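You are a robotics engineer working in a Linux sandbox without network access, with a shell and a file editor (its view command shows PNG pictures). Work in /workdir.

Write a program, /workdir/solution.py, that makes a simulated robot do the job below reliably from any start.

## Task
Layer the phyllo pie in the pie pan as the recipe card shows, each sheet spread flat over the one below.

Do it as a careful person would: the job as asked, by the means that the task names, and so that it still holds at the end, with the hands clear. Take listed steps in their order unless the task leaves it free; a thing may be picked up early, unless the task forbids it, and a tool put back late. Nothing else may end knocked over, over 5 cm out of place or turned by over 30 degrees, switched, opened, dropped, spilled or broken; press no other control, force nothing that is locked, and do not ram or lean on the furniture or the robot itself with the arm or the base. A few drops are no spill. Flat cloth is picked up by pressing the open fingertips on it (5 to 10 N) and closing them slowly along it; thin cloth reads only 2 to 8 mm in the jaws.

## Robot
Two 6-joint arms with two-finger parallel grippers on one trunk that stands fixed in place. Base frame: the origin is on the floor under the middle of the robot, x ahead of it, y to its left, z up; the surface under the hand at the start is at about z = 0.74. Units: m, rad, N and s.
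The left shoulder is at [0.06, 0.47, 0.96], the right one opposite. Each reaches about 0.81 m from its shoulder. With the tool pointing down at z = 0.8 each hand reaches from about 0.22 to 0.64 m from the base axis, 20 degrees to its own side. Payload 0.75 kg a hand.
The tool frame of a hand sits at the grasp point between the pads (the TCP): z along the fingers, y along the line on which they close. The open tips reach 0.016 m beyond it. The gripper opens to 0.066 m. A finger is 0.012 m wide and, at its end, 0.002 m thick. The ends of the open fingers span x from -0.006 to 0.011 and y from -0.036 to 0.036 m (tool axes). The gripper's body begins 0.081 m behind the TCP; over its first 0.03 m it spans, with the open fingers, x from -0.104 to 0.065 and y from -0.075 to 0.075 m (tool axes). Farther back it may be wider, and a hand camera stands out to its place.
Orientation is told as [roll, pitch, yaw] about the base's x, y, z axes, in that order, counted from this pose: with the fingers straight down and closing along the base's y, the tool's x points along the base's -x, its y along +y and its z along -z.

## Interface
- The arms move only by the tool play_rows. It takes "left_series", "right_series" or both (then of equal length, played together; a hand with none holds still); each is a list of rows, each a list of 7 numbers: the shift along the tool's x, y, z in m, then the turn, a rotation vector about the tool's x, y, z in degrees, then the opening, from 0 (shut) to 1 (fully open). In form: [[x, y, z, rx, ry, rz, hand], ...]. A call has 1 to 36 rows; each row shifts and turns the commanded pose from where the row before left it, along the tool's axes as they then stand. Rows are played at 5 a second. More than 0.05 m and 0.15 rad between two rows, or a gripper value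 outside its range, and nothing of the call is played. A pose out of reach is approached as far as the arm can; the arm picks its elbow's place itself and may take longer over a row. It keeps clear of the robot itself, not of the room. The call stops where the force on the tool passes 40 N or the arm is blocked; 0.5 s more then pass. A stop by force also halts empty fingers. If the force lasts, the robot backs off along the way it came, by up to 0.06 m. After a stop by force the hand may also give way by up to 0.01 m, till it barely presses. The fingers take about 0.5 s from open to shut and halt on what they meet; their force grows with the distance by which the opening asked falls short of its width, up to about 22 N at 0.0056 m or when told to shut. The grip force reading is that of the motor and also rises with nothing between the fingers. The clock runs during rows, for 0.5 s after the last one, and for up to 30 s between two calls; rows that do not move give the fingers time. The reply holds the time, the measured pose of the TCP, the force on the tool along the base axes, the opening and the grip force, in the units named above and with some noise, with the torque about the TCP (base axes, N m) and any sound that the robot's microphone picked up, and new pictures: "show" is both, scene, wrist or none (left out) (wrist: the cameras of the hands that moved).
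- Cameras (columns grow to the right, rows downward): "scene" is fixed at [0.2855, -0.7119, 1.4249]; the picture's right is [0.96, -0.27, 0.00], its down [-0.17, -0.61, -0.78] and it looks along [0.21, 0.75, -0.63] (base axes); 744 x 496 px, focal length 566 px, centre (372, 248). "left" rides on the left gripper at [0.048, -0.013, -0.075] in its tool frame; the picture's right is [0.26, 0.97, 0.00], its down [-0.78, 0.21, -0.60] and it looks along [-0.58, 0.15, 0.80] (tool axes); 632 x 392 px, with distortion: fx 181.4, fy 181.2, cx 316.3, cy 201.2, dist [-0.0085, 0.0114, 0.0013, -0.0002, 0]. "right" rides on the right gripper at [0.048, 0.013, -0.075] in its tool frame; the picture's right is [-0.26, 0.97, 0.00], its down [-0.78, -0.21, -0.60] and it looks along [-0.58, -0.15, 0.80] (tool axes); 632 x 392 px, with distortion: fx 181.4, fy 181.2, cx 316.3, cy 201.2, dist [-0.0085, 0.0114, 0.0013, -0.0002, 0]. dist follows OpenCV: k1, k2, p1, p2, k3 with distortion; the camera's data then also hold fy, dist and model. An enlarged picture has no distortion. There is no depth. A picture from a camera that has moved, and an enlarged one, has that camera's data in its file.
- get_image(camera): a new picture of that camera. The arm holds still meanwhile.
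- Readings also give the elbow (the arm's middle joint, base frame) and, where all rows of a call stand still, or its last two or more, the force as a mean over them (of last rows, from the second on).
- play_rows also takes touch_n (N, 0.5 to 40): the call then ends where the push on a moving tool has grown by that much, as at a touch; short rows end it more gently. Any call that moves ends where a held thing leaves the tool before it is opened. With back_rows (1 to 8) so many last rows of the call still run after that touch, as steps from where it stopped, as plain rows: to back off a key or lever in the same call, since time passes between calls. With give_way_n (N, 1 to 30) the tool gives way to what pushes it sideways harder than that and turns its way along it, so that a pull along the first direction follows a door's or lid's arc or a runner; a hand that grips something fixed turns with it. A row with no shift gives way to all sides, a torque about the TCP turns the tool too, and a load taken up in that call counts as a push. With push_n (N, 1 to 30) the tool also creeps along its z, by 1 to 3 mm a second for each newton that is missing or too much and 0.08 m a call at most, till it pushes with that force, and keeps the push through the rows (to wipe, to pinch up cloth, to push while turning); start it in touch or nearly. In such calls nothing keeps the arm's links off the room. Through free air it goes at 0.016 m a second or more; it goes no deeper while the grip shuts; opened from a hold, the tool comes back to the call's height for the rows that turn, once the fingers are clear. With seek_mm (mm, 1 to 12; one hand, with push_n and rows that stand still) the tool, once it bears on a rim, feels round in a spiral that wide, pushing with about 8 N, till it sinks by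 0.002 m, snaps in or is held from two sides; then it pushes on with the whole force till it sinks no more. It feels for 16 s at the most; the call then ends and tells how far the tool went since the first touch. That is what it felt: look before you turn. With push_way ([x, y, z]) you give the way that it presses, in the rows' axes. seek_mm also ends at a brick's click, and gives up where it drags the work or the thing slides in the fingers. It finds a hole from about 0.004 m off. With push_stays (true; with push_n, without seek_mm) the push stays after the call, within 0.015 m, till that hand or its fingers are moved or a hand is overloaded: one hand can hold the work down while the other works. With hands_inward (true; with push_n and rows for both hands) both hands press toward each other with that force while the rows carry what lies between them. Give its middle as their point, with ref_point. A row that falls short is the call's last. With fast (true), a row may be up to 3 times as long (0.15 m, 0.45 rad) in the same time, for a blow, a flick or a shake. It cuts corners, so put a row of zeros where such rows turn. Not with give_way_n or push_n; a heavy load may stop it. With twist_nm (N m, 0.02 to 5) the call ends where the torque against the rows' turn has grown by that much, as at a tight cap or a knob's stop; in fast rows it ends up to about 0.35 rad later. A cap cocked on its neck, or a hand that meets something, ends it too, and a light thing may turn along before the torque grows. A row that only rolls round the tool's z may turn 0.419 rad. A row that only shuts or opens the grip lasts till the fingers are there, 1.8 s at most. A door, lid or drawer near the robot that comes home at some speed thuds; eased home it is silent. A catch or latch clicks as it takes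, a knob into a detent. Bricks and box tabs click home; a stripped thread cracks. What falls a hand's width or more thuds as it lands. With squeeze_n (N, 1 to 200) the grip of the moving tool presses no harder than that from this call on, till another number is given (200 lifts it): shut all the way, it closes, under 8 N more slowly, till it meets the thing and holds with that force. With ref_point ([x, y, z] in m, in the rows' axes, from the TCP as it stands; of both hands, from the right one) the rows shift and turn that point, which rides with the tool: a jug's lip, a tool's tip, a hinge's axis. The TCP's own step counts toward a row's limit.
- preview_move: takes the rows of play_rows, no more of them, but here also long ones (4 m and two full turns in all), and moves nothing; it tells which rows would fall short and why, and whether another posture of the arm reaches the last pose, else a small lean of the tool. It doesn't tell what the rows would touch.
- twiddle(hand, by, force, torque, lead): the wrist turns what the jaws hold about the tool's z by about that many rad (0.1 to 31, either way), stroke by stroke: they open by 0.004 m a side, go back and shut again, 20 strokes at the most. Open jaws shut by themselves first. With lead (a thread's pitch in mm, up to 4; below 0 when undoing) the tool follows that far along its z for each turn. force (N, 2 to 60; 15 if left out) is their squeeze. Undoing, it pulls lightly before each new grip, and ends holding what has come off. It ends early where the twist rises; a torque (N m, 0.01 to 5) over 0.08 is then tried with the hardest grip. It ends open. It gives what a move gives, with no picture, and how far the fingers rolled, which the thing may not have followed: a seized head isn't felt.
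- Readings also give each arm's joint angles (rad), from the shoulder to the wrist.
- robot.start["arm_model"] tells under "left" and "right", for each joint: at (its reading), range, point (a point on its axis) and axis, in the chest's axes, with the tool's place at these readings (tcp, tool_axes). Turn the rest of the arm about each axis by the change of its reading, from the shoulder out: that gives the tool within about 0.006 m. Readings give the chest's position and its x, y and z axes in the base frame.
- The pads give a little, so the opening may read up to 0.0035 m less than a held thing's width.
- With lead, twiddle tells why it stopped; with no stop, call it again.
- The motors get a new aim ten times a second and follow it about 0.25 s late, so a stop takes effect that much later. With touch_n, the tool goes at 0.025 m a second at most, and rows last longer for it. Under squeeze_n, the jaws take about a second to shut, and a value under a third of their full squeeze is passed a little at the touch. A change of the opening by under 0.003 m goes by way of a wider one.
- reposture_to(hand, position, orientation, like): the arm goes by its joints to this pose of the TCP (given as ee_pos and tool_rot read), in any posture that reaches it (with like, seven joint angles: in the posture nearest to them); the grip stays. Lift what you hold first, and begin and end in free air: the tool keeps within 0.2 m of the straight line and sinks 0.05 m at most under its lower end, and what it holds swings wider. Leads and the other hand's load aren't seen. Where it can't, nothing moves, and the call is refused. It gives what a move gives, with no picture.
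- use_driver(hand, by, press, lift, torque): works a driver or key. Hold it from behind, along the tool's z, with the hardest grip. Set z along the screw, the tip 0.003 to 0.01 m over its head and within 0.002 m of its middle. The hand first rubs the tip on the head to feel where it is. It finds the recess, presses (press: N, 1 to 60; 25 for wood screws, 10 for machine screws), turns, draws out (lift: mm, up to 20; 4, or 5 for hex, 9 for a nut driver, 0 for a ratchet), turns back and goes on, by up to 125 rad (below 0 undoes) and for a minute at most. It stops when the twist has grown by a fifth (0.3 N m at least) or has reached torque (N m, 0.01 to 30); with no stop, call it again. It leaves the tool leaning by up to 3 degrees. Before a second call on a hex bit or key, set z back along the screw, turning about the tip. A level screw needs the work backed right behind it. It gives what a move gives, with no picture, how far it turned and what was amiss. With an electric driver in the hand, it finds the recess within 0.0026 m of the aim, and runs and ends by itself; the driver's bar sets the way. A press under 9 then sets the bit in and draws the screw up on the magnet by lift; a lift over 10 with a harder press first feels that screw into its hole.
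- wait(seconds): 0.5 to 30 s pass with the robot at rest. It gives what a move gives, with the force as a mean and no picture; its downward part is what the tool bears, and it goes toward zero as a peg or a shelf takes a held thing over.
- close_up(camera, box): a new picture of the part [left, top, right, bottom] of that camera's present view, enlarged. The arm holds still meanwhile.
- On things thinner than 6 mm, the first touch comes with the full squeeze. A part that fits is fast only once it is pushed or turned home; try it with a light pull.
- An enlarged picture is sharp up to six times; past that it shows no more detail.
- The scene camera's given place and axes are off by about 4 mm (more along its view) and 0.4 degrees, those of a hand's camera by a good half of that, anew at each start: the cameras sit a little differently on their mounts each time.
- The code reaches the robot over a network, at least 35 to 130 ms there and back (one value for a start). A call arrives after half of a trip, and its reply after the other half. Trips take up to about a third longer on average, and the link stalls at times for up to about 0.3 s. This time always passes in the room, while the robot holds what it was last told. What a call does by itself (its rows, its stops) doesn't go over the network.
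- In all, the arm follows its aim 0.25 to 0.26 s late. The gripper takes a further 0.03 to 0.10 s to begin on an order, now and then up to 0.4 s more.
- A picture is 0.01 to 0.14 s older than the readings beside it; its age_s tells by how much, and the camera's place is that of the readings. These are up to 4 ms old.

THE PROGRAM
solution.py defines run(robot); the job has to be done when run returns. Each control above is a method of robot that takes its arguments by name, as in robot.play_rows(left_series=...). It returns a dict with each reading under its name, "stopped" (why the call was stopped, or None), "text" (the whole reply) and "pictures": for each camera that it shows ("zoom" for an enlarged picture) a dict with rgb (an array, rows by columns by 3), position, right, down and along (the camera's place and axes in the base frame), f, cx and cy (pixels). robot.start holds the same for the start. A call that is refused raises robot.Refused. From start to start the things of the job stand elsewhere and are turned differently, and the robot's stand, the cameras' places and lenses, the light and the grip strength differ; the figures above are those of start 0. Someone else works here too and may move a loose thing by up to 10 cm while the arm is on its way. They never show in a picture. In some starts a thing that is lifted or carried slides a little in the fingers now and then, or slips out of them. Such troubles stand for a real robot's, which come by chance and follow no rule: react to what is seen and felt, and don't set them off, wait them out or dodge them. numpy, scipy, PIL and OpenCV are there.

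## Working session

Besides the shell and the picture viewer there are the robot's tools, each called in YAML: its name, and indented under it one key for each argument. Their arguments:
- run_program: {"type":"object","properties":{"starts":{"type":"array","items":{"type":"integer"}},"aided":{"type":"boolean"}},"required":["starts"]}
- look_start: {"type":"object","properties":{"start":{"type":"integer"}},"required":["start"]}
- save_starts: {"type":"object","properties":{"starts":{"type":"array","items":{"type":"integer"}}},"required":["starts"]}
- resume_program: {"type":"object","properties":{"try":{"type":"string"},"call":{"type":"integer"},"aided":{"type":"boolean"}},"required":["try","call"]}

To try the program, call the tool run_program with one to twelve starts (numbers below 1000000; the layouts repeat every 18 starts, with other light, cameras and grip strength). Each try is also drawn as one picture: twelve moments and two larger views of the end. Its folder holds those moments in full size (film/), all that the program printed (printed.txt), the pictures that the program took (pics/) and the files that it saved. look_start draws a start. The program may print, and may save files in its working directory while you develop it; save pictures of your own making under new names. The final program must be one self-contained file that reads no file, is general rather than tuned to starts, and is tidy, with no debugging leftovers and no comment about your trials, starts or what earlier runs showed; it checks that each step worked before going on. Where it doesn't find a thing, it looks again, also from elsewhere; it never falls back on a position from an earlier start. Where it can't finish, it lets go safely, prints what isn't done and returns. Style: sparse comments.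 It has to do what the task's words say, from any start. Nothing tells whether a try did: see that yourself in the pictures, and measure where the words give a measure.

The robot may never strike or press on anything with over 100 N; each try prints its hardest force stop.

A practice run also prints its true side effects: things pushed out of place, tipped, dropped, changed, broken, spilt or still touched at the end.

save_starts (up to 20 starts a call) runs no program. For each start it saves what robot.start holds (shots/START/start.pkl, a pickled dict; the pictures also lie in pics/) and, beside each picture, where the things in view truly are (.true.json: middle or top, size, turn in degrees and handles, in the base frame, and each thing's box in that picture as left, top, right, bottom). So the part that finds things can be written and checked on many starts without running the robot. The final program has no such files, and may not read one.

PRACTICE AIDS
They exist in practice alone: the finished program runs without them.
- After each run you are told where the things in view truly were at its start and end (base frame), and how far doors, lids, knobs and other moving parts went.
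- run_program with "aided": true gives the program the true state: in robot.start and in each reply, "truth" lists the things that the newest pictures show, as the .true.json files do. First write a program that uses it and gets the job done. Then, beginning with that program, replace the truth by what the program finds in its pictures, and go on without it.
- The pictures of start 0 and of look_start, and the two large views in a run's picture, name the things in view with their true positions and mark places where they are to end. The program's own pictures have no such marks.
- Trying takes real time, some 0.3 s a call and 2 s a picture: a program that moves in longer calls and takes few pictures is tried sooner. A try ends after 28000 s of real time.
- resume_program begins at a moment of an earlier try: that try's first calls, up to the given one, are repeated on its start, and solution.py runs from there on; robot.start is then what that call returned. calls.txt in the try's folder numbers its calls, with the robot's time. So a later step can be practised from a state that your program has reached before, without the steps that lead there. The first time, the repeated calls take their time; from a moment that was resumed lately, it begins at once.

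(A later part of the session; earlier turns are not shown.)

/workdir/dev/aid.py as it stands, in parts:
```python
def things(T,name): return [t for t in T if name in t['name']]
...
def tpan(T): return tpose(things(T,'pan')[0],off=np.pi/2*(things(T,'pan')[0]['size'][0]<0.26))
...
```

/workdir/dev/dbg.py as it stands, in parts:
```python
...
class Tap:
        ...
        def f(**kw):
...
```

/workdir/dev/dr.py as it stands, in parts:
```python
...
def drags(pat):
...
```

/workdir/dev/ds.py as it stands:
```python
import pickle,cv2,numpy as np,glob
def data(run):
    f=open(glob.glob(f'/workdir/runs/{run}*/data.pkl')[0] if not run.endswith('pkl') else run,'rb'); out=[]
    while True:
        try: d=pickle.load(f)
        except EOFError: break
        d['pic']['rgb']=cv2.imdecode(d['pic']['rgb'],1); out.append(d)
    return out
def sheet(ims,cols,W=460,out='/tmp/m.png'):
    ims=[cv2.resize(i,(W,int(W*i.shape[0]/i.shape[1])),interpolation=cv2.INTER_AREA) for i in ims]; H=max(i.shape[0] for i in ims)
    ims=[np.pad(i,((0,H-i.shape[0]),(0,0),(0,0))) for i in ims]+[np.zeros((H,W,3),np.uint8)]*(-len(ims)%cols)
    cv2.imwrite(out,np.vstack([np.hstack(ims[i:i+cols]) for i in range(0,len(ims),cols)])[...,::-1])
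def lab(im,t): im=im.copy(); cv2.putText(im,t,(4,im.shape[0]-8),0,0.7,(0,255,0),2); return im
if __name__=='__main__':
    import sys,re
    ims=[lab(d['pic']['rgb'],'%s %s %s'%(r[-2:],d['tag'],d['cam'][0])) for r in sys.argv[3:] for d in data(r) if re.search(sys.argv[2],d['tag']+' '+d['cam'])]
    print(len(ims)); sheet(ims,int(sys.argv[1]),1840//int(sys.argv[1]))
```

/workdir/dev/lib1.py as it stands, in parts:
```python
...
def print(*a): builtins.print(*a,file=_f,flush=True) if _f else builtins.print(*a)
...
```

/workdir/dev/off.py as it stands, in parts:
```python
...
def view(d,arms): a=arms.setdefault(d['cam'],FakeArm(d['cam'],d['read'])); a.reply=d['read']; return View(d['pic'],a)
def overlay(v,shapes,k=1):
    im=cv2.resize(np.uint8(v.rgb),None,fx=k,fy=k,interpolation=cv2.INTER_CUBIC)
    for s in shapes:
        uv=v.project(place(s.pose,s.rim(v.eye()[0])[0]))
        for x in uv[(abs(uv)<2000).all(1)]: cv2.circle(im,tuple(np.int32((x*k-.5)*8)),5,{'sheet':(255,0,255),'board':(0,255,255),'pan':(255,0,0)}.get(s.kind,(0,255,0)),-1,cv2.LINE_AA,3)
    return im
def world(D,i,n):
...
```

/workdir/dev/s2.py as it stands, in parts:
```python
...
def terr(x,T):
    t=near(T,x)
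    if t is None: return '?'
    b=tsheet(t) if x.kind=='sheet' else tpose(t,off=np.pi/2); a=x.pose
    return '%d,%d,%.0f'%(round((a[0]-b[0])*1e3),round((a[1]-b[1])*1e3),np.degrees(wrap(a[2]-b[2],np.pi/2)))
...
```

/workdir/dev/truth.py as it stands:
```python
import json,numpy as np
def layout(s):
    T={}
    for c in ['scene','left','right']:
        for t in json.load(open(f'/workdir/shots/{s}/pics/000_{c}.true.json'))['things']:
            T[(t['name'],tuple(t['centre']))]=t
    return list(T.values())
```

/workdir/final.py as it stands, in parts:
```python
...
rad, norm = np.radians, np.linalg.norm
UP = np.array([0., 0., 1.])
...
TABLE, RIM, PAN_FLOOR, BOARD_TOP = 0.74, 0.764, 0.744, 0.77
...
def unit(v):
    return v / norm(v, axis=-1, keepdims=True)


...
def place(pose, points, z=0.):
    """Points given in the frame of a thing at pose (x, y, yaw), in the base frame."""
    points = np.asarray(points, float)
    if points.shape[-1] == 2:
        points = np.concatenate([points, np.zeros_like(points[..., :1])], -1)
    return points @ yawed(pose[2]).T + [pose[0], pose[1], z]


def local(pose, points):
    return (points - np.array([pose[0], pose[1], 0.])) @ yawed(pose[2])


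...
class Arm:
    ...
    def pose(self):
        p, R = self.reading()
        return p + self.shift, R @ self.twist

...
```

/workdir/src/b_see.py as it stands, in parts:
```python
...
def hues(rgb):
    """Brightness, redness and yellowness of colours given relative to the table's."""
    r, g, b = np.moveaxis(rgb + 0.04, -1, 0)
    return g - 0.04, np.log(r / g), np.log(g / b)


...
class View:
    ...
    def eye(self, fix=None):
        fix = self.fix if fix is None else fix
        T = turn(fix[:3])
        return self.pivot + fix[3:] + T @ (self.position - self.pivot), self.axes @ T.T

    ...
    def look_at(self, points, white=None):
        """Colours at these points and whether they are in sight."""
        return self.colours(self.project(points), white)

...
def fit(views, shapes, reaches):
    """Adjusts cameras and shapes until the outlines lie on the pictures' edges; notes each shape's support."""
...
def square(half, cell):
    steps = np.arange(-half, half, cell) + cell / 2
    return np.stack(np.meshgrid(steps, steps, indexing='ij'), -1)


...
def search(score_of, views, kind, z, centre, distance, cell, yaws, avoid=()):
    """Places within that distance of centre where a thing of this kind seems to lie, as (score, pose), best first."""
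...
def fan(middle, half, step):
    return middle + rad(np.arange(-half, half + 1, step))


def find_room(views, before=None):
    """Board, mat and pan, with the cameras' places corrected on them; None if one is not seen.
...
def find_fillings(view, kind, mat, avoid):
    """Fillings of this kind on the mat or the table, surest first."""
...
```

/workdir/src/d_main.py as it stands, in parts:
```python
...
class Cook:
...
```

View /workdir/runs/025_start39/film.png

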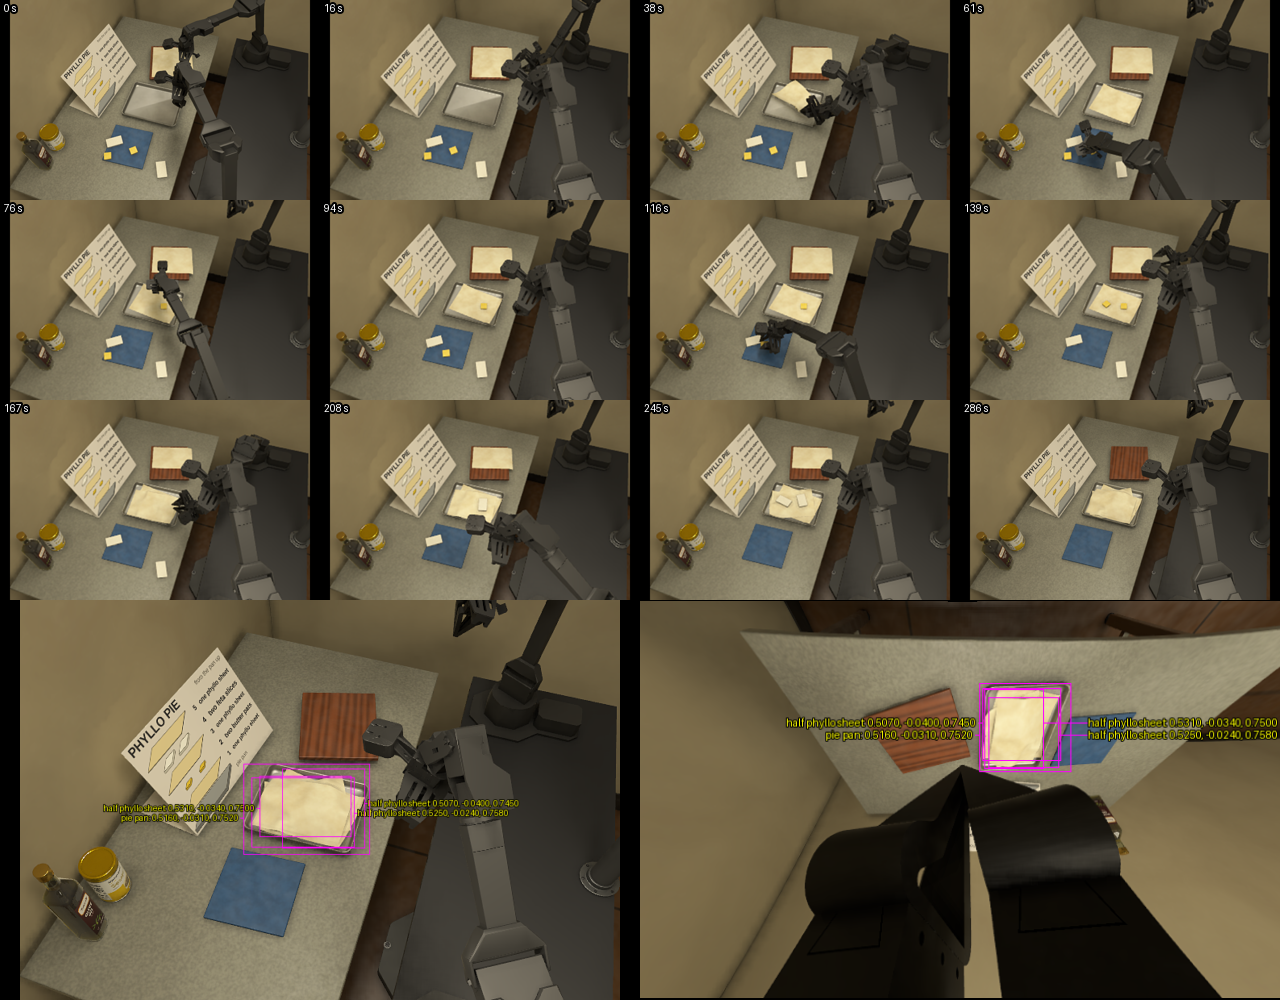

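```bash
cd /workdir && cat dev/off.py; cat dev/s2.py; ls runs/025_start39 runs/025_start39/film; ls runs/025_start39/pics | head -80 | tr '\n' ' '
```

```text
import sys,time,re
sys.path.insert(0,'/workdir/dev')
for _f in('src/a_core.py','src/b_see.py','src/c_plan.py','dev/aid.py'): exec(open('/workdir/'+_f).read())
from ds import data,sheet as mont,lab
from truth import layout
np.set_printoptions(precision=1,suppress=True,linewidth=200)
class FakeArm(Arm):
    def __init__(s,side,read): s.side=side; s.reply=read; s.shift,s.twist,s.white=np.zeros(3),np.eye(3),None
def view(d,arms): a=arms.setdefault(d['cam'],FakeArm(d['cam'],d['read'])); a.reply=d['read']; return View(d['pic'],a)
def overlay(v,shapes,k=1):
    im=cv2.resize(np.uint8(v.rgb),None,fx=k,fy=k,interpolation=cv2.INTER_CUBIC)
    for s in shapes:
        uv=v.project(place(s.pose,s.rim(v.eye()[0])[0]))
        for x in uv[(abs(uv)<2000).all(1)]: cv2.circle(im,tuple(np.int32((x*k-.5)*8)),5,{'sheet':(255,0,255),'board':(0,255,255),'pan':(255,0,0)}.get(s.kind,(0,255,0)),-1,cv2.LINE_AA,3)
    return im
def world(D,i,n):
    T={}
    for j,d in sorted(enumerate(D),key=lambda x:-abs(x[0]-i)):
        for name in {t['name'] for t in d['truth']}:
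            new=[t for t in d['truth'] if t['name']==name]
            if len(new)>=len(T.get(name,[])): T[name]=new
    for t in layout(n%18):
        if t['name'] not in T: T[t['name']]=[t]
    return sum(T.values(),[])
def perr(a,b,per=np.pi): return '%d,%d,%.1f'%(round((a[0]-b[0])*1e3),round((a[1]-b[1])*1e3),np.degrees(wrap(a[2]-b[2],per)))
def tshapes(T):
    T=[t for t in T if 'centre' in t]
    board=Shape('board',tboard(T)); mat=Shape('mat',tpose(things(T,'filling board')[0])); pan=Shape('pan',tpan(T))
    F=[Shape(k,tpose(t,off=np.pi/2),mat) for k in('butter','feta') for t in things(T,k) if not within(pan.pose,PAN,np.array(t['centre']))]
    return [board,mat,pan]+F
def truefix(v,S,reaches=(12,6,3,3)):
    for s in S: s.doubt=s.doubt*1e-4
    v.doubt=v.doubt*np.repeat([1,2],3); v.supports=None; fit([v],S,reaches)
exec(open('/workdir/dev/off.py').read())
import multiprocessing as mp,glob
exec(open('/workdir/src/d_main.py').read())
def near(T,x):
    c=[t for t in things(T,{'mat':'filling board','board':'dough board'}.get(x.kind,x.kind)) if 'centre' in t]
    return min(c,key=lambda t:norm(np.array(t['centre'][:2])-x.pose[:2])) if c else None
def terr(x,T):
    t=near(T,x)
    if t is None: return '?'
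    b=tsheet(t) if x.kind=='sheet' else tpose(t,off=np.pi/2); a=x.pose
    return '%d,%d,%.0f'%(round((a[0]-b[0])*1e3),round((a[1]-b[1])*1e3),np.degrees(wrap(a[2]-b[2],np.pi/2)))
def one(run):
    D=data(run); n=int(run.split('start')[1]); arms={}; c=Cook.__new__(Cook); room=None; out=[]; i=0; cur=None; sup=[]; moved=[]; errs=[]
    while i<len(D):
        d=D[i]
        if 'survey' in d['tag']:
            T=world(D,i,n)
            for a in arms.values(): a.shift,a.twist=np.zeros(3),np.eye(3)
            c.views=[view(D[i],arms),view(D[i+1],arms)]; i+=2; r=find_room(c.views,room); first=True
            if r is None: out.append('%s NO ROOM'%d['tag']); continue
            c.board,c.mat,c.pan=room=r; sup.append(c.pan.support); errs.append(norm(c.mat.pose[:2]-things(T,'filling board')[0]['centre'][:2])*1e3); e=norm(c.pan.pose[:2]-tpan(T)[:2])
            if e>0.022: out.append('%s pan %s sup %.2f'%(d['tag'],terr(c.pan,T),c.pan.support))
            F={k:c.loose_fillings(k) for k in FILLINGS}
            for k in FILLINGS:
                tr=[t for t in things(D[i-2]['truth'],k) if 'centre' in t and not within(tpan(T),PAN,np.array(t['centre']))]
                miss=[t for t in tr if not any(norm(f.pose[:2]-t['centre'][:2])<0.04 for f in F[k])]; ghost=[f for f in F[k] if not any(norm(f.pose[:2]-t['centre'][:2])<0.04 for t in things(T,k) if 'centre' in t)]
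                if miss and 'm' in MODE: out.append('%s miss %s %s'%(d['tag'],k,[t['centre'][:2] for t in miss]))
                if ghost: out.append('%s GHOST %s %s'%(d['tag'],k,[(f.pose[:2]*1e3,round(float(f.support),2)) for f in ghost]))
            continue
        i+=1
        if 'close' not in d['tag'] or room is None: continue
        v=view(d,arms); p,R=v.arm.reading(); T=d['truth']+[t for t in T if t['name'] not in {x['name'] for x in d['truth']}]
        if v.arm.width<0.01:
            ok=c.close_look(v,[c.pan],(20,10,5,4),0.25); c.views.append(v); moved.append('p%.2f%s'%(v.supports[0],'' if ok else '!')); v.arm.shift,v.arm.twist=np.zeros(3),np.eye(3)
        elif abs(R[2,1])<0.4 and p[1]>c.pan.pose[1]+0.08:
            items=sum(F.values(),[])
            if not items: continue
            item=min(items,key=lambda f:norm(f.pose[:2]-p[:2]))
            if norm(item.pose[:2]-p[:2])>0.05: continue
            ok=c.spot(v,item,[f for f in items if f is not item],(15,8,4) if first else (10,5,4)); first=False
            t=near(T,item); rel=(item.pose[:2]-t['centre'][:2])*1e3
            moved.append('%s%.2f%s'%(item.kind[0],v.supports[0],'' if ok else '!')+('(%s t%d)'%(terr(item,T),t['tilt']) if v.supports[0]<0.7 or norm(rel)>12 else ''))
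    return '== %s pan sup %.2f..%.2f materr %s\n  '%(run,min(sup),max(sup),np.round(errs).astype(int))+' '.join(moved)+''.join('\n    '+x for x in out)
MODE=sys.argv[1]
if __name__=='__main__':
    runs=[r.split('/')[-1] for a in sys.argv[2:] for r in sorted(glob.glob('/workdir/runs/'+a+'*'))]
    with mp.Pool(2) as p:
        for x in p.imap(one,runs): print(x,flush=True)
runs/025_start39:
calls.txt
data.pkl
drag.pkl
film
film.png
log.txt
pics
printed.txt
rows.txt
solution.py

runs/025_start39/film:
00_0s.png
01_16s.png
02_38s.png
03_61s.png
04_76s.png
05_94s.png
06_116s.png
07_139s.png
08_167s.png
09_208s.png
10_245s.png
11_286s.png
000_left.json 000_left.png 000_right.json 000_right.png 000_scene.json 000_scene.png 006_left.json 006_left.png 007_right.json 007_right.png 010_right.json 010_right.png 013_right.json 013_right.png 016_right.json 016_right.png 022_left.json 022_left.png 025_left.json 025_left.png 027_left.json 027_left.png 030_left.json 030_left.png 032_left.json 032_left.png 034_left.json 034_left.png 037_left.json 037_left.png 040_left.json 040_left.png 041_right.json 041_right.png 042_left.json 042_left.png 044_right.json 044_right.png 048_left.json 048_left.png 050_left.json 050_left.png 066_left.json 066_left.png 067_right.json 067_right.png 071_left.json 071_left.png 073_left.json 073_left.png 078_left.json 078_left.png 079_right.json 079_right.png 083_left.json 083_left.png 085_left.json 085_left.png 100_left.json 100_left.png 101_right.json 101_right.png 103_right.json 103_right.png 107_right.json 107_right.png 109_right.json 109_right.png 115_left.json 115_left.png 117_left.json 117_left.png 120_left.json 120_left.png 122_left.json 122_left.png 124_left.json 124_left.png 126_left.json 126_left.png 
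```

```bash
cd /workdir && cat dev/ds.py; cat > dev/lay.py <<'EOF'
exec(open('/workdir/dev/off.py').read())
import glob
def trace(run):
    D=data(run); pan=None; known=[]; out=[]; lastn=0
    for d in D:
        T=d['truth']
        if things(T,'pan'): pan=tpan(T)
        if pan is None: continue
        for t in things(T,'sheet'):
            if 'own_corners' not in t: continue
            K=local(pan,np.array(t['own_corners']))-0.744*UP; z=t['centre'][2]-0.744
            if abs(K.mean(0)[1])>0.06 or z>0.024: continue
            if 'drag' in d['tag'] or not known or 'survey' in d['tag']:
                dd=K[3]-K[0]+K[2]-K[1]; pose=np.r_[K.mean(0)[:2]*1e3,np.degrees(np.arctan2(dd[1],dd[0]))]
                lvl=0 if z<0.0035 else 1 if z<0.0105 else 2
                if 'drag' in d['tag'] and lvl>=len(known): continue
                if lvl>=len(known): known.append(pose); out.append('%s L%d %s'%(d['tag'],lvl,pose.round().astype(int)))
                elif norm((pose-known[lvl])*[1,1,2])>7: known[lvl]=pose; out.append('%s(%d) moved L%d %s'%(d['tag'],d['n'],lvl,pose.round().astype(int)))
    return out
for run in [r.split('/')[-1] for a in sys.argv[1:] for r in sorted(glob.glob('/workdir/runs/'+a+'*'))]:
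    print(run[-7:],' | '.join(trace(run)))
EOF
python dev/lay.py 025
```

```text
import pickle,cv2,numpy as np,glob
def data(run):
    f=open(glob.glob(f'/workdir/runs/{run}*/data.pkl')[0] if not run.endswith('pkl') else run,'rb'); out=[]
    while True:
        try: d=pickle.load(f)
        except EOFError: break
        d['pic']['rgb']=cv2.imdecode(d['pic']['rgb'],1); out.append(d)
    return out
def sheet(ims,cols,W=460,out='/tmp/m.png'):
    ims=[cv2.resize(i,(W,int(W*i.shape[0]/i.shape[1])),interpolation=cv2.INTER_AREA) for i in ims]; H=max(i.shape[0] for i in ims)
    ims=[np.pad(i,((0,H-i.shape[0]),(0,0),(0,0))) for i in ims]+[np.zeros((H,W,3),np.uint8)]*(-len(ims)%cols)
    cv2.imwrite(out,np.vstack([np.hstack(ims[i:i+cols]) for i in range(0,len(ims),cols)])[...,::-1])
def lab(im,t): im=im.copy(); cv2.putText(im,t,(4,im.shape[0]-8),0,0.7,(0,255,0),2); return im
if __name__=='__main__':
    import sys,re
    ims=[lab(d['pic']['rgb'],'%s %s %s'%(r[-2:],d['tag'],d['cam'][0])) for r in sys.argv[3:] for d in data(r) if re.search(sys.argv[2],d['tag']+' '+d['cam'])]
    print(len(ims)); sheet(ims,int(sys.argv[1]),1840//int(sys.argv[1]))
start36 07survey L0 [-1  5  3] | 16survey(77) moved L0 [7 7 4] | 22survey L1 [-4  0 -1] | 37survey L2 [2 6 1]
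start37 07survey L0 [ 9 13  5] | 22survey L1 [ 1  4 -5] | 37survey L2 [ 2  1 -7]
start38 07survey L0 [ 4 -1 -2] | 22survey L1 [4 6 0] | 37survey L2 [ 8 12  3]
start39 07survey L0 [-9 -8 -8] | 26survey L1 [ 5 12  2] | 35survey(151) moved L1 [ 9 -4 18] | 41survey L2 [10  7 -1]
start40 07survey L0 [ 5 12  3] | 22survey L1 [-9  7 -2] | 37survey L2 [-7 11  1]
start41 07survey L0 [18 13  1] | 16survey(69) moved L0 [26 12  2] | 22survey L1 [17  8  0] | 41survey L2 [10 -4 -7]
start42 07survey L0 [-11  -7  -1] | 22survey L1 [-11  11   2] | 37survey L2 [-16  -2  -4]
start43 07survey L0 [4 6 6] | 22survey L1 [-3 10  4] | 45survey L2 [-7  1  1]
start44 07survey L0 [6 4 5] | 12survey(52) moved L0 [14  3  4]
start45 07survey L0 [-7  4  4] | 22survey L1 [-2 12  1] | 37survey L2 [ 2 15  1]
start47 07survey L0 [5 9 5] | 16survey(69) moved L0 [1 1 7] | 22survey L1 [4 7 5] | 37survey L2 [9 5 7]
start48 07survey L1 [ 7 14 12] | 07survey L1 [ 7 14 12] | 12survey(54) moved L1 [22  8 17] | 22survey L2 [ 1  2 -1]
```

```bash
cd /workdir && grep -n "" runs/025_start39/rows.txt | awk '{ $1=$1; print }' | sed -n '/^.*:13[0-9] /,/:15[0-9] /p' | cut -c1-150 | head -50; echo; grep -E "^(4[0-9]|5[0-2]) " runs/025_start44/rows.txt | cut -c1-140
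```

```text
78:131 31survey r 1 t210.7 p [ 302 -399 1196] F [2 2 2] w 0.0 gf 23.1 ask 0.00
79:135 32close l 7 t216.1 p [633 240 830] F [1 0 2] w 65.8 gf 0.0 ask 1.00
80: look f OK sup 0.79 err 11,-2,-1 pan 6,-2,-1 tw [ 0.5 0.6 -0.5] sh [ 3 1 -1]
81:137 33close l 4 t218.4 p [630 234 798] F [-5 3 2] w 65.8 gf 0.1 ask 1.00
82: look f OK sup 0.68 err 12,-2,-0 pan 5,-3,-1 tw [ 0.4 1.2 -1.2] sh [ 4 2 -1]
83:139 34close l 3 t220.6 p [629 235 784] F [-6 5 3] w 65.8 gf 0.0 ask 1.00
84:140 34close l 4 t222.0 p [631 233 770] F [-7 5 5] w 65.5 gf 0.0 ask 1.00
85:141 34close l 8 t225.6 p [633 230 770] F [0 0 4] w 39.1 gf 3.9 ask 0.00
86:142 34close l 6 t227.5 p [631 230 858] F [ 3 -2 -3] w 39.1 gf 4.1 ask 0.00
87:143 34close l 14 t231.0 p [556 -33 802] F [-2 2 1] w 39.1 gf 4.2 ask 0.00
88:144 34close l 6 t232.8 p [558 -33 777] F [-4 7 3] w 39.1 gf 3.8 ask 0.00
89:145 34close l 3 t234.2 p [560 -34 778] F [0 2 1] w 58.1 gf 0.0 ask 0.88
90:146 34close l 7 t236.2 p [560 -34 883] F [ 1 -1 -2] w 58.1 gf 0.1 ask 0.88
91:148 35survey r 1 t238.5 p [ 245 -239 1246] F [-1 -4 -5] w 0.0 gf 22.9 ask 0.00
92:150 35survey l 1 t245.0 p [ 246 237 1244] F [ 1 -2 2] w 0.6 gf 0.1 ask 0.00

40 10close l 4 t57.3 p [408 134 800] F [ 1 -1  1] w 65.9 gf 0.0 ask 1.00 
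42 11close l 3 t59.7 p [407 134 782] F [0 0 2] w 65.9 gf 0.1 ask 1.00 
43 11close l 4 t61.1 p [406 134 767] F [-5  5  7] w 53.7 gf 0.1 ask 0.82 
44 11close l 8 t64.7 p [409 133 766] F [-2  3  4] w 32.4 gf 4.3 ask 0.00 
45 11close l 6 t66.5 p [412 128 857] F [-1  0 -4] w 32.4 gf 4.2 ask 0.00 
46 11close l 10 t69.2 p [460 -34 791] F [ 2 -1  1] w 32.4 gf 4.1 ask 0.00 
47 11close l 6 t71.0 p [461 -35 765] F [-3  4  3] w 32.5 gf 3.6 ask 0.00 
48 11close l 3 t72.9 p [460 -35 765] F [ 1 -1  0] w 46.4 gf 0.0 ask 0.70 
49 11close l 7 t74.9 p [462 -39 867] F [ 1  0 -4] w 46.4 gf 0.0 ask 0.70 
51 12survey l 1 t80.4 p [ 248  235 1244] F [ 2 -3  4] w 0.0 gf 25.7 ask 0.00 
```

```bash
cd /workdir && python dev/ds.py 3 '12survey' 025_start44
```

```text
8
```

View /tmp/m.png

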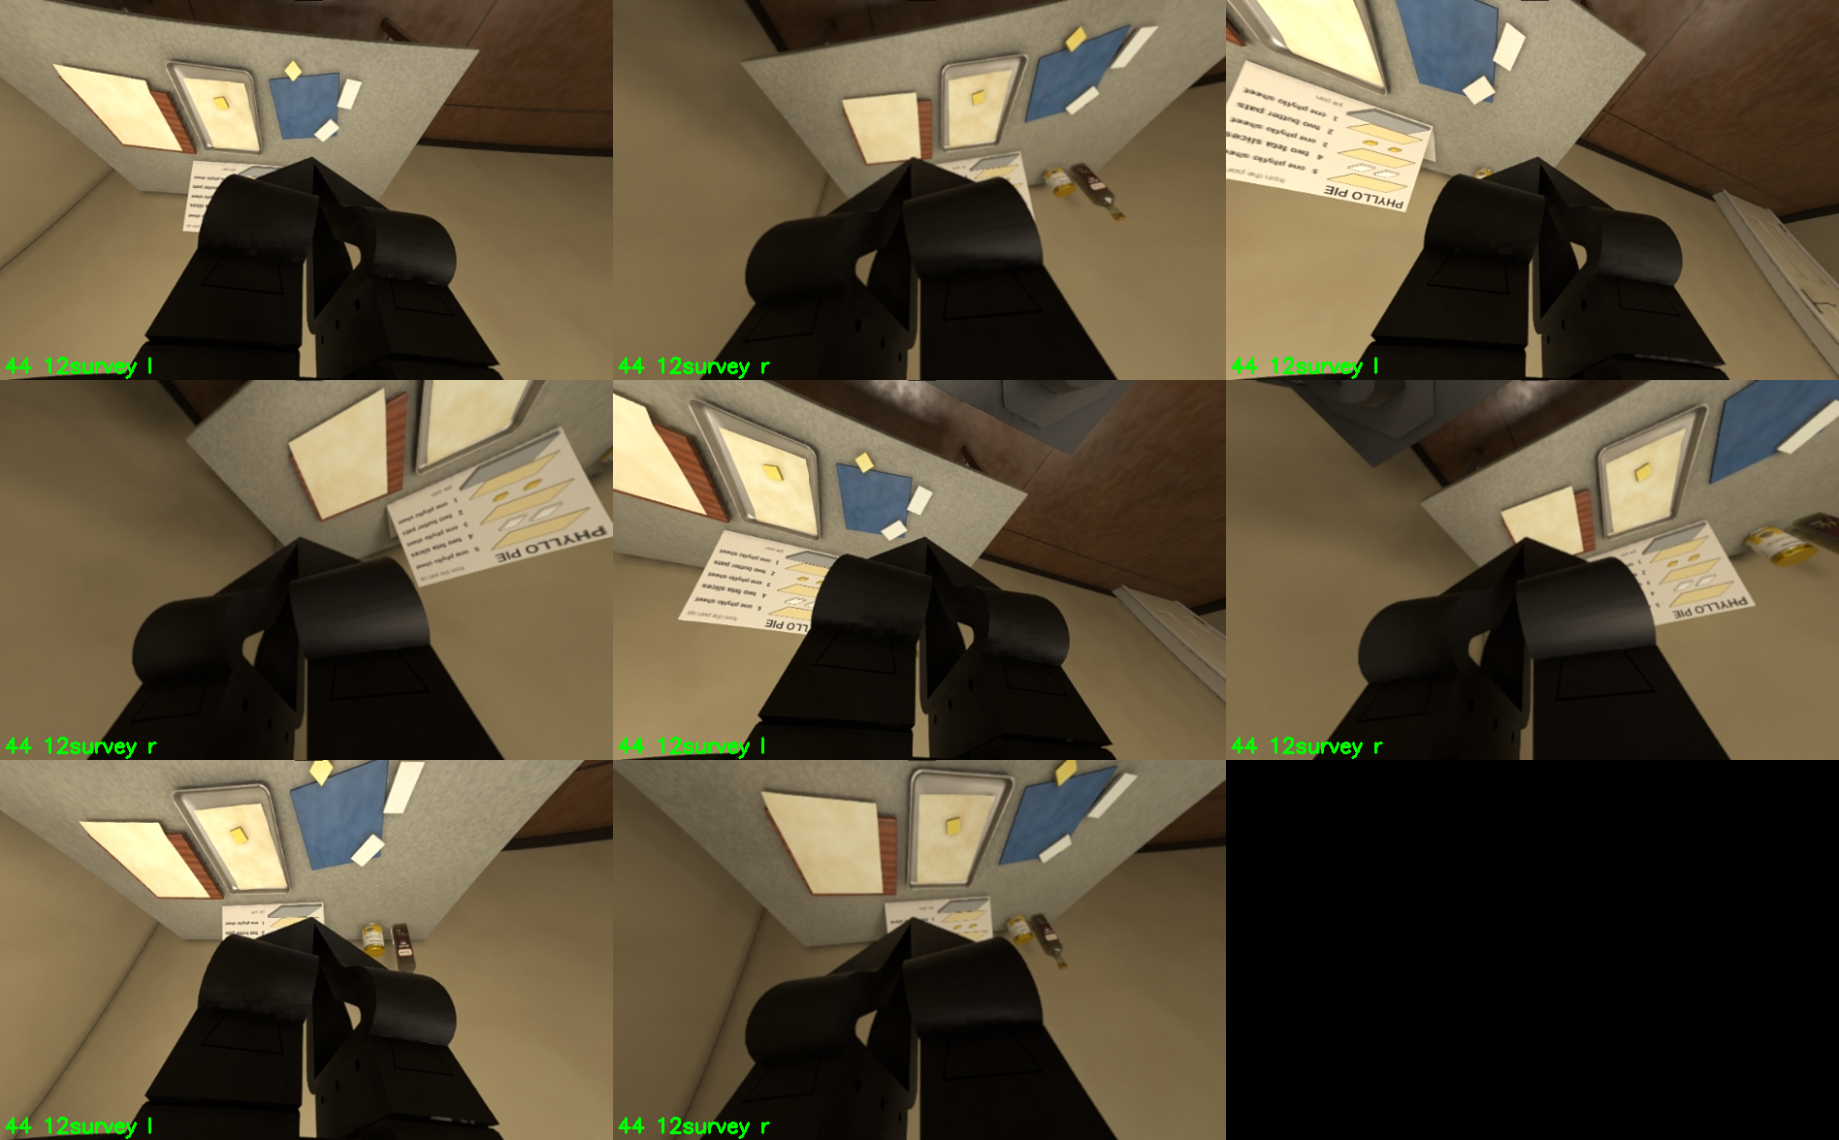

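```bash
cd /workdir && cat > dev/t13.py <<'EOF'
exec(open('/workdir/dev/s2.py').read().split('def one')[0])
D=data('025_start44'); arms={}; c=Cook.__new__(Cook); room=None; i=0; ims=[]
while i<len(D):
    d=D[i]
    if 'survey' in d['tag']:
        T=world(D,i,44)
        for a in arms.values(): a.shift,a.twist=np.zeros(3),np.eye(3)
        c.views=[view(D[i],arms),view(D[i+1],arms)]; i+=2; r=find_room(c.views,room)
        if r is None: print(d['tag'],'no room'); continue
        c.board,c.mat,c.pan=room=r; v=c.views[0]
        print(d['tag'],'white',v.arm.white,terr(c.mat,T))
        rough = search(patch_score, [v], 'butter', TABLE + 0.013, (0.48, 0.3), 0.38, 0.004, rad((0, 45, 90, 135)), [c.board,c.pan])
        for s,p in rough[:5]:
            n=search(outline_score, [v], 'butter', TABLE + 0.013, p, 0.025, 0.0015, fan(0, 42, 6))
            rgb=v.look_at(place(p,square(0.01,0.005),0.753))[0].mean((0,1))
            print('  ',round(s,2),p[:2]*1e3,n[:1] and (round(n[0][0],2),n[0][1]*[1e3,1e3,57]),np.round(hues(rgb),2)*100,rgb*v.arm.white)
        F=find_fillings(v,'butter',c.mat,[c.board,c.pan]); fit(c.views[::-1], F + [c.board, c.mat, c.pan], (4, 3)); print('  sup',[(round(float(f.support),2),terr(f,T)) for f in F])
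        ims.append(overlay(v,F+[c.mat],4)[:700,900:1700])
    else: i+=1
mont(ims,3,600)
EOF
python dev/t13.py
```

```text
01survey white [162.6 150.9 124.6] 5,2,1
   0.65 [410. 130.] (0.68, array([409.3, 129.3,   0. ])) [148.   5.  59.] [254.2 223.   99.5]
   0.51 [358.4 192.5] [] [162.  -3.  23.] [254.8 244.8 160.1]
  sup [(0.82, '6,-1,2')]
07survey white [162.6 150.9 124.6] 5,2,1
   0.63 [410. 130.] (0.69, array([409.2, 129.3,  -6. ])) [152.   3.  59.] [254.3 229.4 102.8]
   0.49 [358.4 192.5] [] [166.  -6.  22.] [254.7 251.2 165.1]
  sup [(0.78, '5,-1,-2')]
08survey white [162.6 150.9 124.6] 4,2,1
   0.63 [410. 130.] (0.68, array([407.7, 129.5,  -6. ])) [146.   5.  59.] [251.4 220.8  99. ]
   0.51 [358.4 192.5] [] [160.  -2.  22.] [254.6 242.1 158.8]
  sup [(0.71, '5,-1,-3')]
12survey white [162.6 150.9 124.6] 3,2,1
   0.53 [355.5 189.7] [] [162.  -3.  25.] [254.7 243.8 156.4]
  sup []
12survey white [162.6 150.9 124.6] 3,1,1
  sup []
12survey white [162.6 150.9 124.6] 2,1,1
   0.67 [355.5 189.7] (0.33, array([356.9, 191.6,  35.8])) [150.   1.  30.] [246.4 226.1 136.8]
  sup []
12survey white [162.6 150.9 124.6] 3,0,1
   0.54 [361.2 189.7] (0.44, array([362.4, 187.6, -41.8])) [162.  -3.  26.] [254.7 245.  154. ]
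  sup []
```

```bash
cd /workdir && cat >> dev/t13.py <<'EOF'
ims=[]
D2=[d for d in D if 'survey' in d['tag'] and d['cam']=='left']
for d in D2[2:]:
    v=view(d,arms); P=place((0.358,0.19,rad(-44)),square(0.05,0.0005),0.753); rgb=v.look_at(P)[0]
    ims+= [np.uint8(np.clip(rgb*v.arm.white,0,255)), cv2.applyColorMap(np.uint8(np.clip(hues(rgb)[2]*200+100,0,255)),cv2.COLORMAP_JET)[...,::-1]]
mont(ims,4,300)
EOF
python dev/t13.py >/dev/null
```

```text
(no output)
```

View /tmp/m.png

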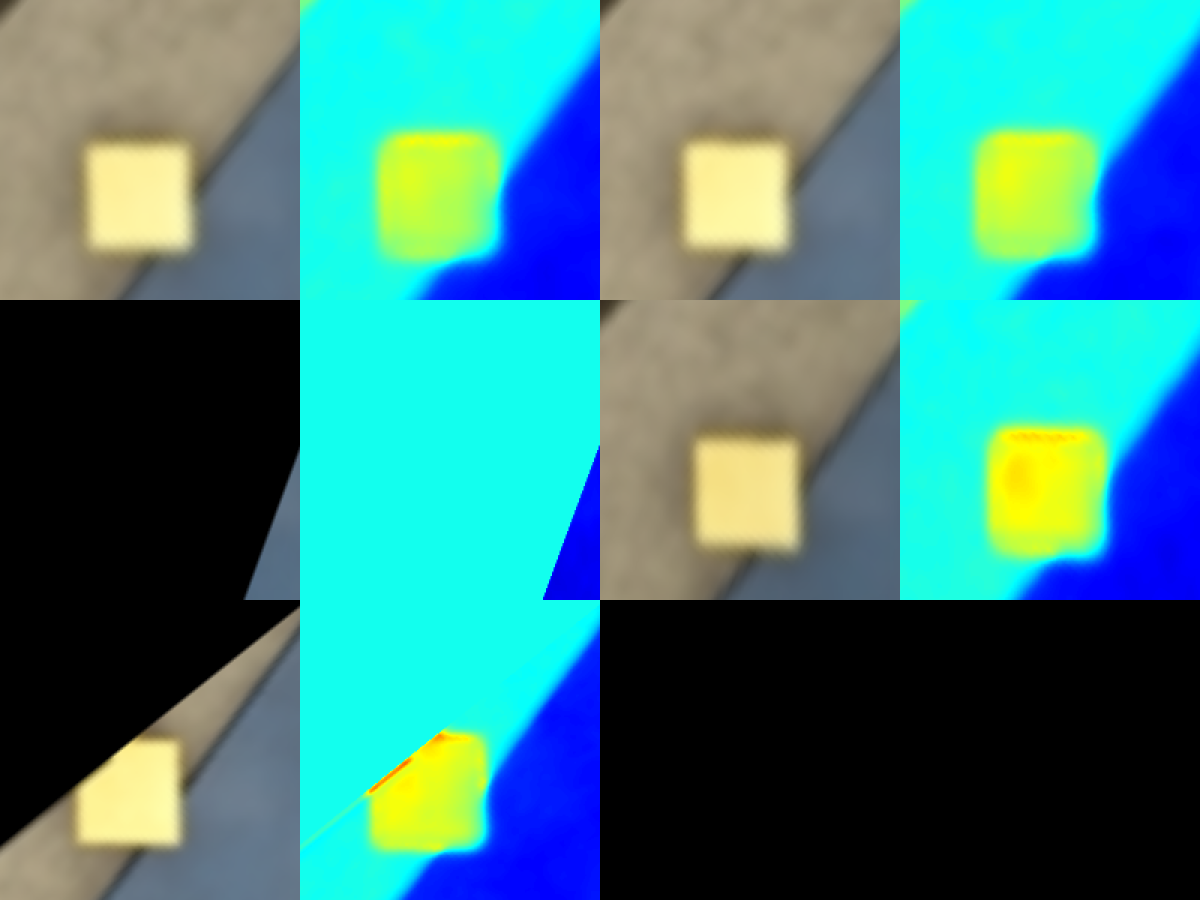

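```bash
cd /workdir && python dev/ds.py 3 '06drag|07survey' 025_start48; grep -E "06drag" runs/025_start48/rows.txt | cut -c1-140; python - <<'EOF'
import sys; sys.argv=['x']
exec(open('/workdir/dev/dr.py').read().split("if __name__")[0])
d=drags('025_start48')[0]; pan=tpan(d['T'])
for r in d['rec']: print((local(pan,r['tip'])-0.744*UP)*1e3, r['R'][:,2]*100,r['R'][:,1]*100, ((local(pan,r['K'])-0.744*UP)*1e3).round().astype(int).tolist() if r['K'] is not None else None)
EOF
```

```text
9
19 06drag l 14 t28.6 p [415  15 894] F [ 4 -6 -1] w 1.5 gf 33.0 ask 0.00 
21 06drag l 16 t32.5 p [399 155 883] F [ 4 -2 -2] w 1.5 gf 32.9 ask 0.00 
23 06drag l 11 t35.4 p [326 190 824] F [2 0 2] w 1.5 gf 32.6 ask 0.00 
25 06drag l 4 t36.9 p [298 199 790] F [ 0 -2  1] w 1.5 gf 32.7 ask 0.00 
27 06drag l 6 t38.9 p [275 213 803] F [ 2 -4 -2] w 20.0 gf 0.0 ask 0.30 
29 06drag l 7 t41.2 p [274 211 904] F [ 0  0 -4] w 20.0 gf 0.0 ask 0.30 
[ -45.6 -154.2   41.3] [ 41.7 -46.5 -78.1] [ 49.8 -60.2  62.4] [[-59, -150, 55], [-112, -311, 24], [122, -373, 27], [168, -201, 26]]
[  20.7 -115.4  138.8] [ 40.9 -47.  -78.2] [ 41.3 -66.9  61.8] [[8, -111, 151], [-71, -211, 28], [155, -294, 26], [196, -123, 11]]
[  4.4  26.7 126.9] [ 39.8 -34.  -85.2] [ 63.1 -57.2  52.4] [[-8, 28, 141], [-65, -100, 31], [171, -118, 6], [172, 60, 11]]
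[-67.8  63.1  63.9] [ 35.5 -22.1 -90.9] [ 73.8 -53.   41.7] [[-78, 61, 82], [-54, -99, 16], [142, -6, 20], [60, 125, 45]]
[-97.9  73.8  29.5] [ 24.5 -16.3 -95.6] [ 77.7 -55.7  29.4] [[-108, 72, 48], [-16, -69, 18], [119, -30, 0], [77, 131, 37]]
[-120.6   87.6   42.8] [ 24.5 -15.6 -95.7] [ 78.3 -55.1  29. ] [[-127, 68, 19], [-39, -77, 4], [111, -49, 0], [85, 116, 28]]
[-121.    85.9  143.7] [ 24.2 -15.9 -95.7] [ 77.7 -55.9  29. ] [[-127, 68, 19], [-39, -77, 4], [111, -49, 0], [85, 116, 28]]
```

View /tmp/m.png

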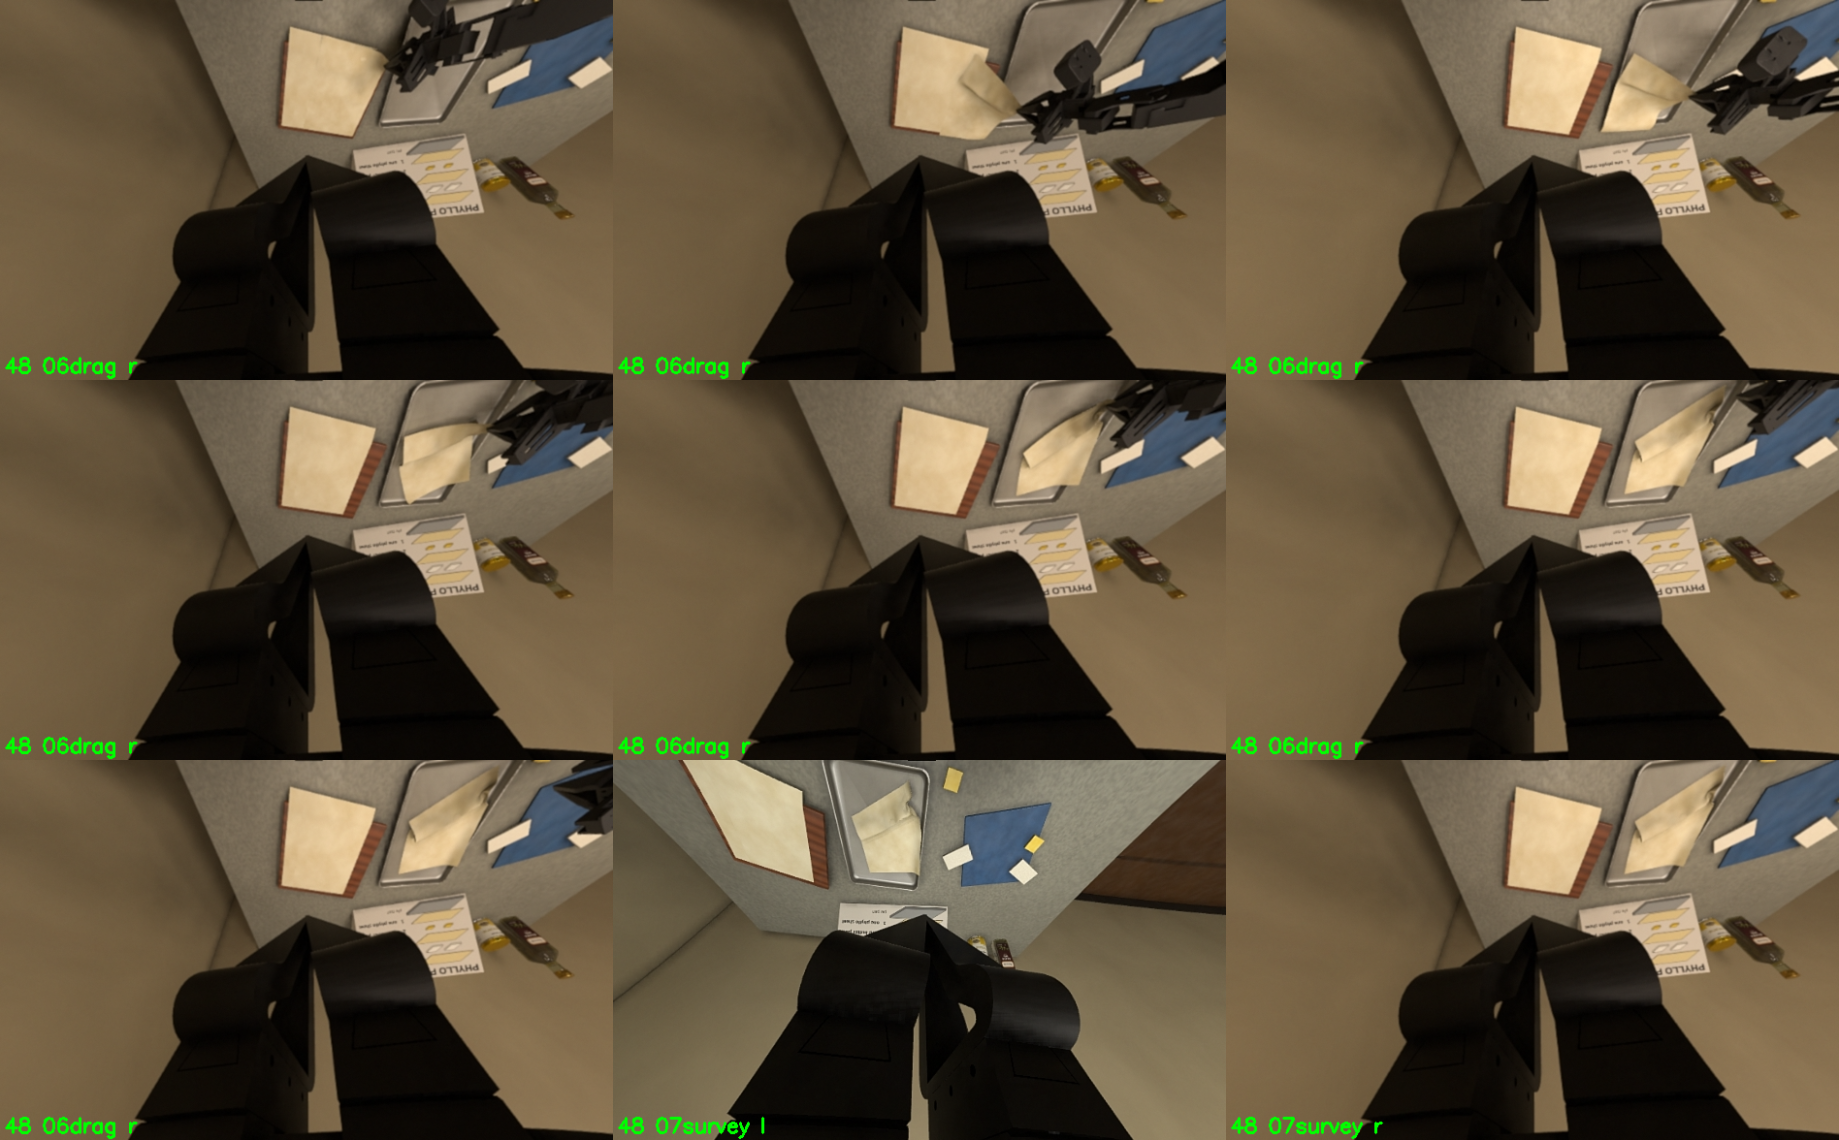

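```bash
cd /workdir && cat > dev/d3.py <<'EOF'
exec(open('/workdir/dev/dr.py').read().split("if __name__")[0])
for d in drags(sys.argv[1]):
    P=d['plan']; pan=tpan(d['T']) if things(d['T'],'pan') else d['pan']; out=[]
    for r in d['rec'][1:-1]:
        if r['K'] is None: out.append('      ?       '); continue
        A,B,C,D=r['K']*1e3; n=-P.flip*r['R'][:,1]; e=unit((C-A)*[1,1,0])
        out.append('%3.0f %3.0f %3.0f r%3.0f'%(norm(B-C)-242,norm(B-D)-300,norm(A-C)-300,np.degrees(np.arcsin(n@np.cross(UP,e)))))
    print('%d/%d %s%+d'%(d['n'],d['i'],P.side[0],P.flip),' | '.join(out))
EOF
python dev/d3.py 025
```

```text
36/0 r+1 -34 -13 -40 r  4 | -14  -5 -34 r  1 |   1   1 -16 r -0 |   2   2  -7 r  2 |   1   1   1 r  2
36/1 r+1  -1  -7 -32 r  6 |  -1 -13 -27 r  3 |  -1  -6 -16 r  0 |   1  -2  -5 r  3 |  -2  -2  -2 r  2
36/2 r+1  -0 -11 -41 r -1 |  -2  -8 -34 r -4 |  -2  -3 -10 r -2 |   0  -3  -6 r  0 |  -4  -6  -4 r  1
37/0 l+1  -2 -10 -42 r  5 | -10 -10 -42 r 13 |  -1 -12 -21 r  1 |   1  -7 -10 r -8 |   1  -2   1 r -7
37/1 l+1 -53 -24 -34 r 16 | -89 -61 -48 r 12 |  -7  -4 -25 r  4 |   0  -1 -14 r -4 |  -0  -1  -1 r -4
37/2 l+1 -51 -24 -38 r 18 | -34 -15 -33 r 19 |  -1  -0 -18 r 10 |  -1  -4  -5 r  1 |  -4  -7  -4 r  1
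38/0 r+1  -4  -2 -38 r  8 |  -2  -2 -30 r  9 |  -1  -3 -31 r  8 |   1   1  -8 r  8 |   1   1   0 r  8
38/1 r+1  -1 -15 -39 r -1 |  -3 -14 -32 r  5 |  -0  -6 -18 r -1 |   0  -2  -7 r  1 |  -1  -2  -0 r  1
38/2 r+1  -2  -7 -32 r-10 |  -7 -10 -28 r -7 |  -5  -5 -13 r -2 |  -1  -5  -6 r -1 |  -2  -6  -7 r -1
39/0 r-1   1 -12 -48 r 20 |  -1  -5 -65 r 26 | -19 -22 -38 r 14 | -10  -7 -25 r  8 |  -5  -1  -5 r  8
39/1 r+1 -11  -5 -28 r -9 | -19 -11 -39 r -6 |  -3  -1 -20 r -3 |  -3  -2  -8 r -1 |  -2  -2  -2 r -0
39/2 r+1  -9 -18 -32 r -8 |  -9 -14 -28 r -7 |  -1  -4 -13 r -0 |  -2  -4  -7 r  1 |  -5  -8  -5 r  1
40/0 l+1  -8  -4 -25 r  2 | -12 -15 -55 r  6 |   0  -5 -19 r -2 |   1  -5 -12 r -8 |   1   0   1 r -7
40/1 l+1  -4 -13 -37 r  1 | -11 -20 -51 r 10 |   1  -4 -15 r  0 |   1  -3  -8 r -4 |  -1  -3  -2 r -4
40/2 l+1 -10  -2 -20 r -2 | -14  -3 -37 r  2 |  -4  -3 -12 r -3 |  -1  -6 -11 r -6 |  -2  -5  -4 r -6
41/0 r+1  -6 -13 -25 r -1 |  -9 -27 -23 r -5 | -11 -10 -26 r  0 |  -1  -0 -11 r  6 |   0   1  -4 r  6
41/1 r+1  -8  -6 -20 r  3 |  -6  -6 -22 r -0 |  -4  -4 -18 r  1 |   0  -3  -8 r  4 |  -2  -3  -4 r  5
41/2 r+1 -18 -21 -16 r  7 |  -5 -24 -14 r -2 |  -2  -8 -14 r  3 |  -2  -5  -7 r  6 |  -3  -8  -5 r  6
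42/0 r+1 -16  -4 -37 r  4 | -44 -30 -53 r  8 |   0   0 -22 r 11 |   1   1 -20 r 22 |   1   2   1 r 21
42/1 l+1  -1 -12 -36 r  5 | -11 -15 -64 r  7 |  -0  -5 -26 r  0 |  -1  -4 -21 r -1 |  -0  -2  -1 r -2
42/2 r+1  -1  -4 -35 r  9 |  -9  -4 -38 r 12 |  -0  -1 -16 r 11 |  -2  -4 -20 r 19 |  -1  -5  -4 r 18
43/0 r+1  -3  -4 -22 r-14 | -16  -9 -31 r -6 |  -3  -4 -33 r  3 |   1   1 -17 r 10 |   0   1  -5 r  8
43/1 r+1  -7  -8 -27 r -9 | -11 -12 -40 r -5 |  -3  -3 -17 r  4 |  -4  -4 -23 r  9 |  -5  -2  -6 r  8
43/2 r+1  -7  -5 -21 r-14 |  -8 -12 -36 r -5 |  -5  -3 -12 r  5 |  -2  -5 -15 r 10 |  -6  -8  -6 r  9
44/0 r-1  -2 -13 -32 r-12 |  -4 -10 -20 r-10 |  -4  -5 -30 r -3 |   0   0 -10 r  1 |   1   1   1 r  2
45/0 l-1  -1 -13 -28 r -2 |  -4 -18 -48 r  2 |   1  -3 -17 r  1 |   1  -1 -13 r  3 |   1  -0  -3 r  3
45/1 l+1  -5 -27 -30 r  4 |  -9 -26 -52 r 19 |  -7  -6 -19 r  3 |  -4  -1 -11 r -3 |  -4   0  -6 r -3
45/2 l+1  -1 -16 -39 r  8 |  -8 -18 -38 r 12 |  -2  -5 -16 r -1 |  -2  -5  -7 r -3 |  -7  -7  -4 r -3
47/0 r+1 -12  -6 -25 r -9 |  -6  -7 -18 r -5 |  -5  -2 -25 r  0 |   1  -1 -11 r  6 |   0  -0   1 r  5
47/1 r+1  -1 -20 -28 r -2 |   0 -13 -35 r -1 |  -2  -4 -20 r  2 |  -5  -2 -13 r  6 |  -6  -3  -4 r  6
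47/2 r-1   1  -0 -34 r -1 |  -7   0 -36 r  2 | -10  -0 -24 r -3 |  -5  -3  -9 r -0 |  -7  -8  -6 r  0
48/0 l-1  -1 -18 -34 r -6 |  -4 -13 -32 r -3 | -25 -47 -62 r-17 | -100 -79 -47 r-11 | -89 -69 -34 r -9
48/1 l+1  -1  -8 -35 r  3 | -13 -11 -59 r  7 |  -2  -5 -16 r  2 |   0  -3 -10 r -3 |   1  -4  -5 r -3
48/2 l+1  -1  -1 -15 r  6 | -12  -1 -36 r 10 |  -0  -1  -9 r  2 |  -0  -0  -5 r -1 |  -0  -1  -4 r -1
```

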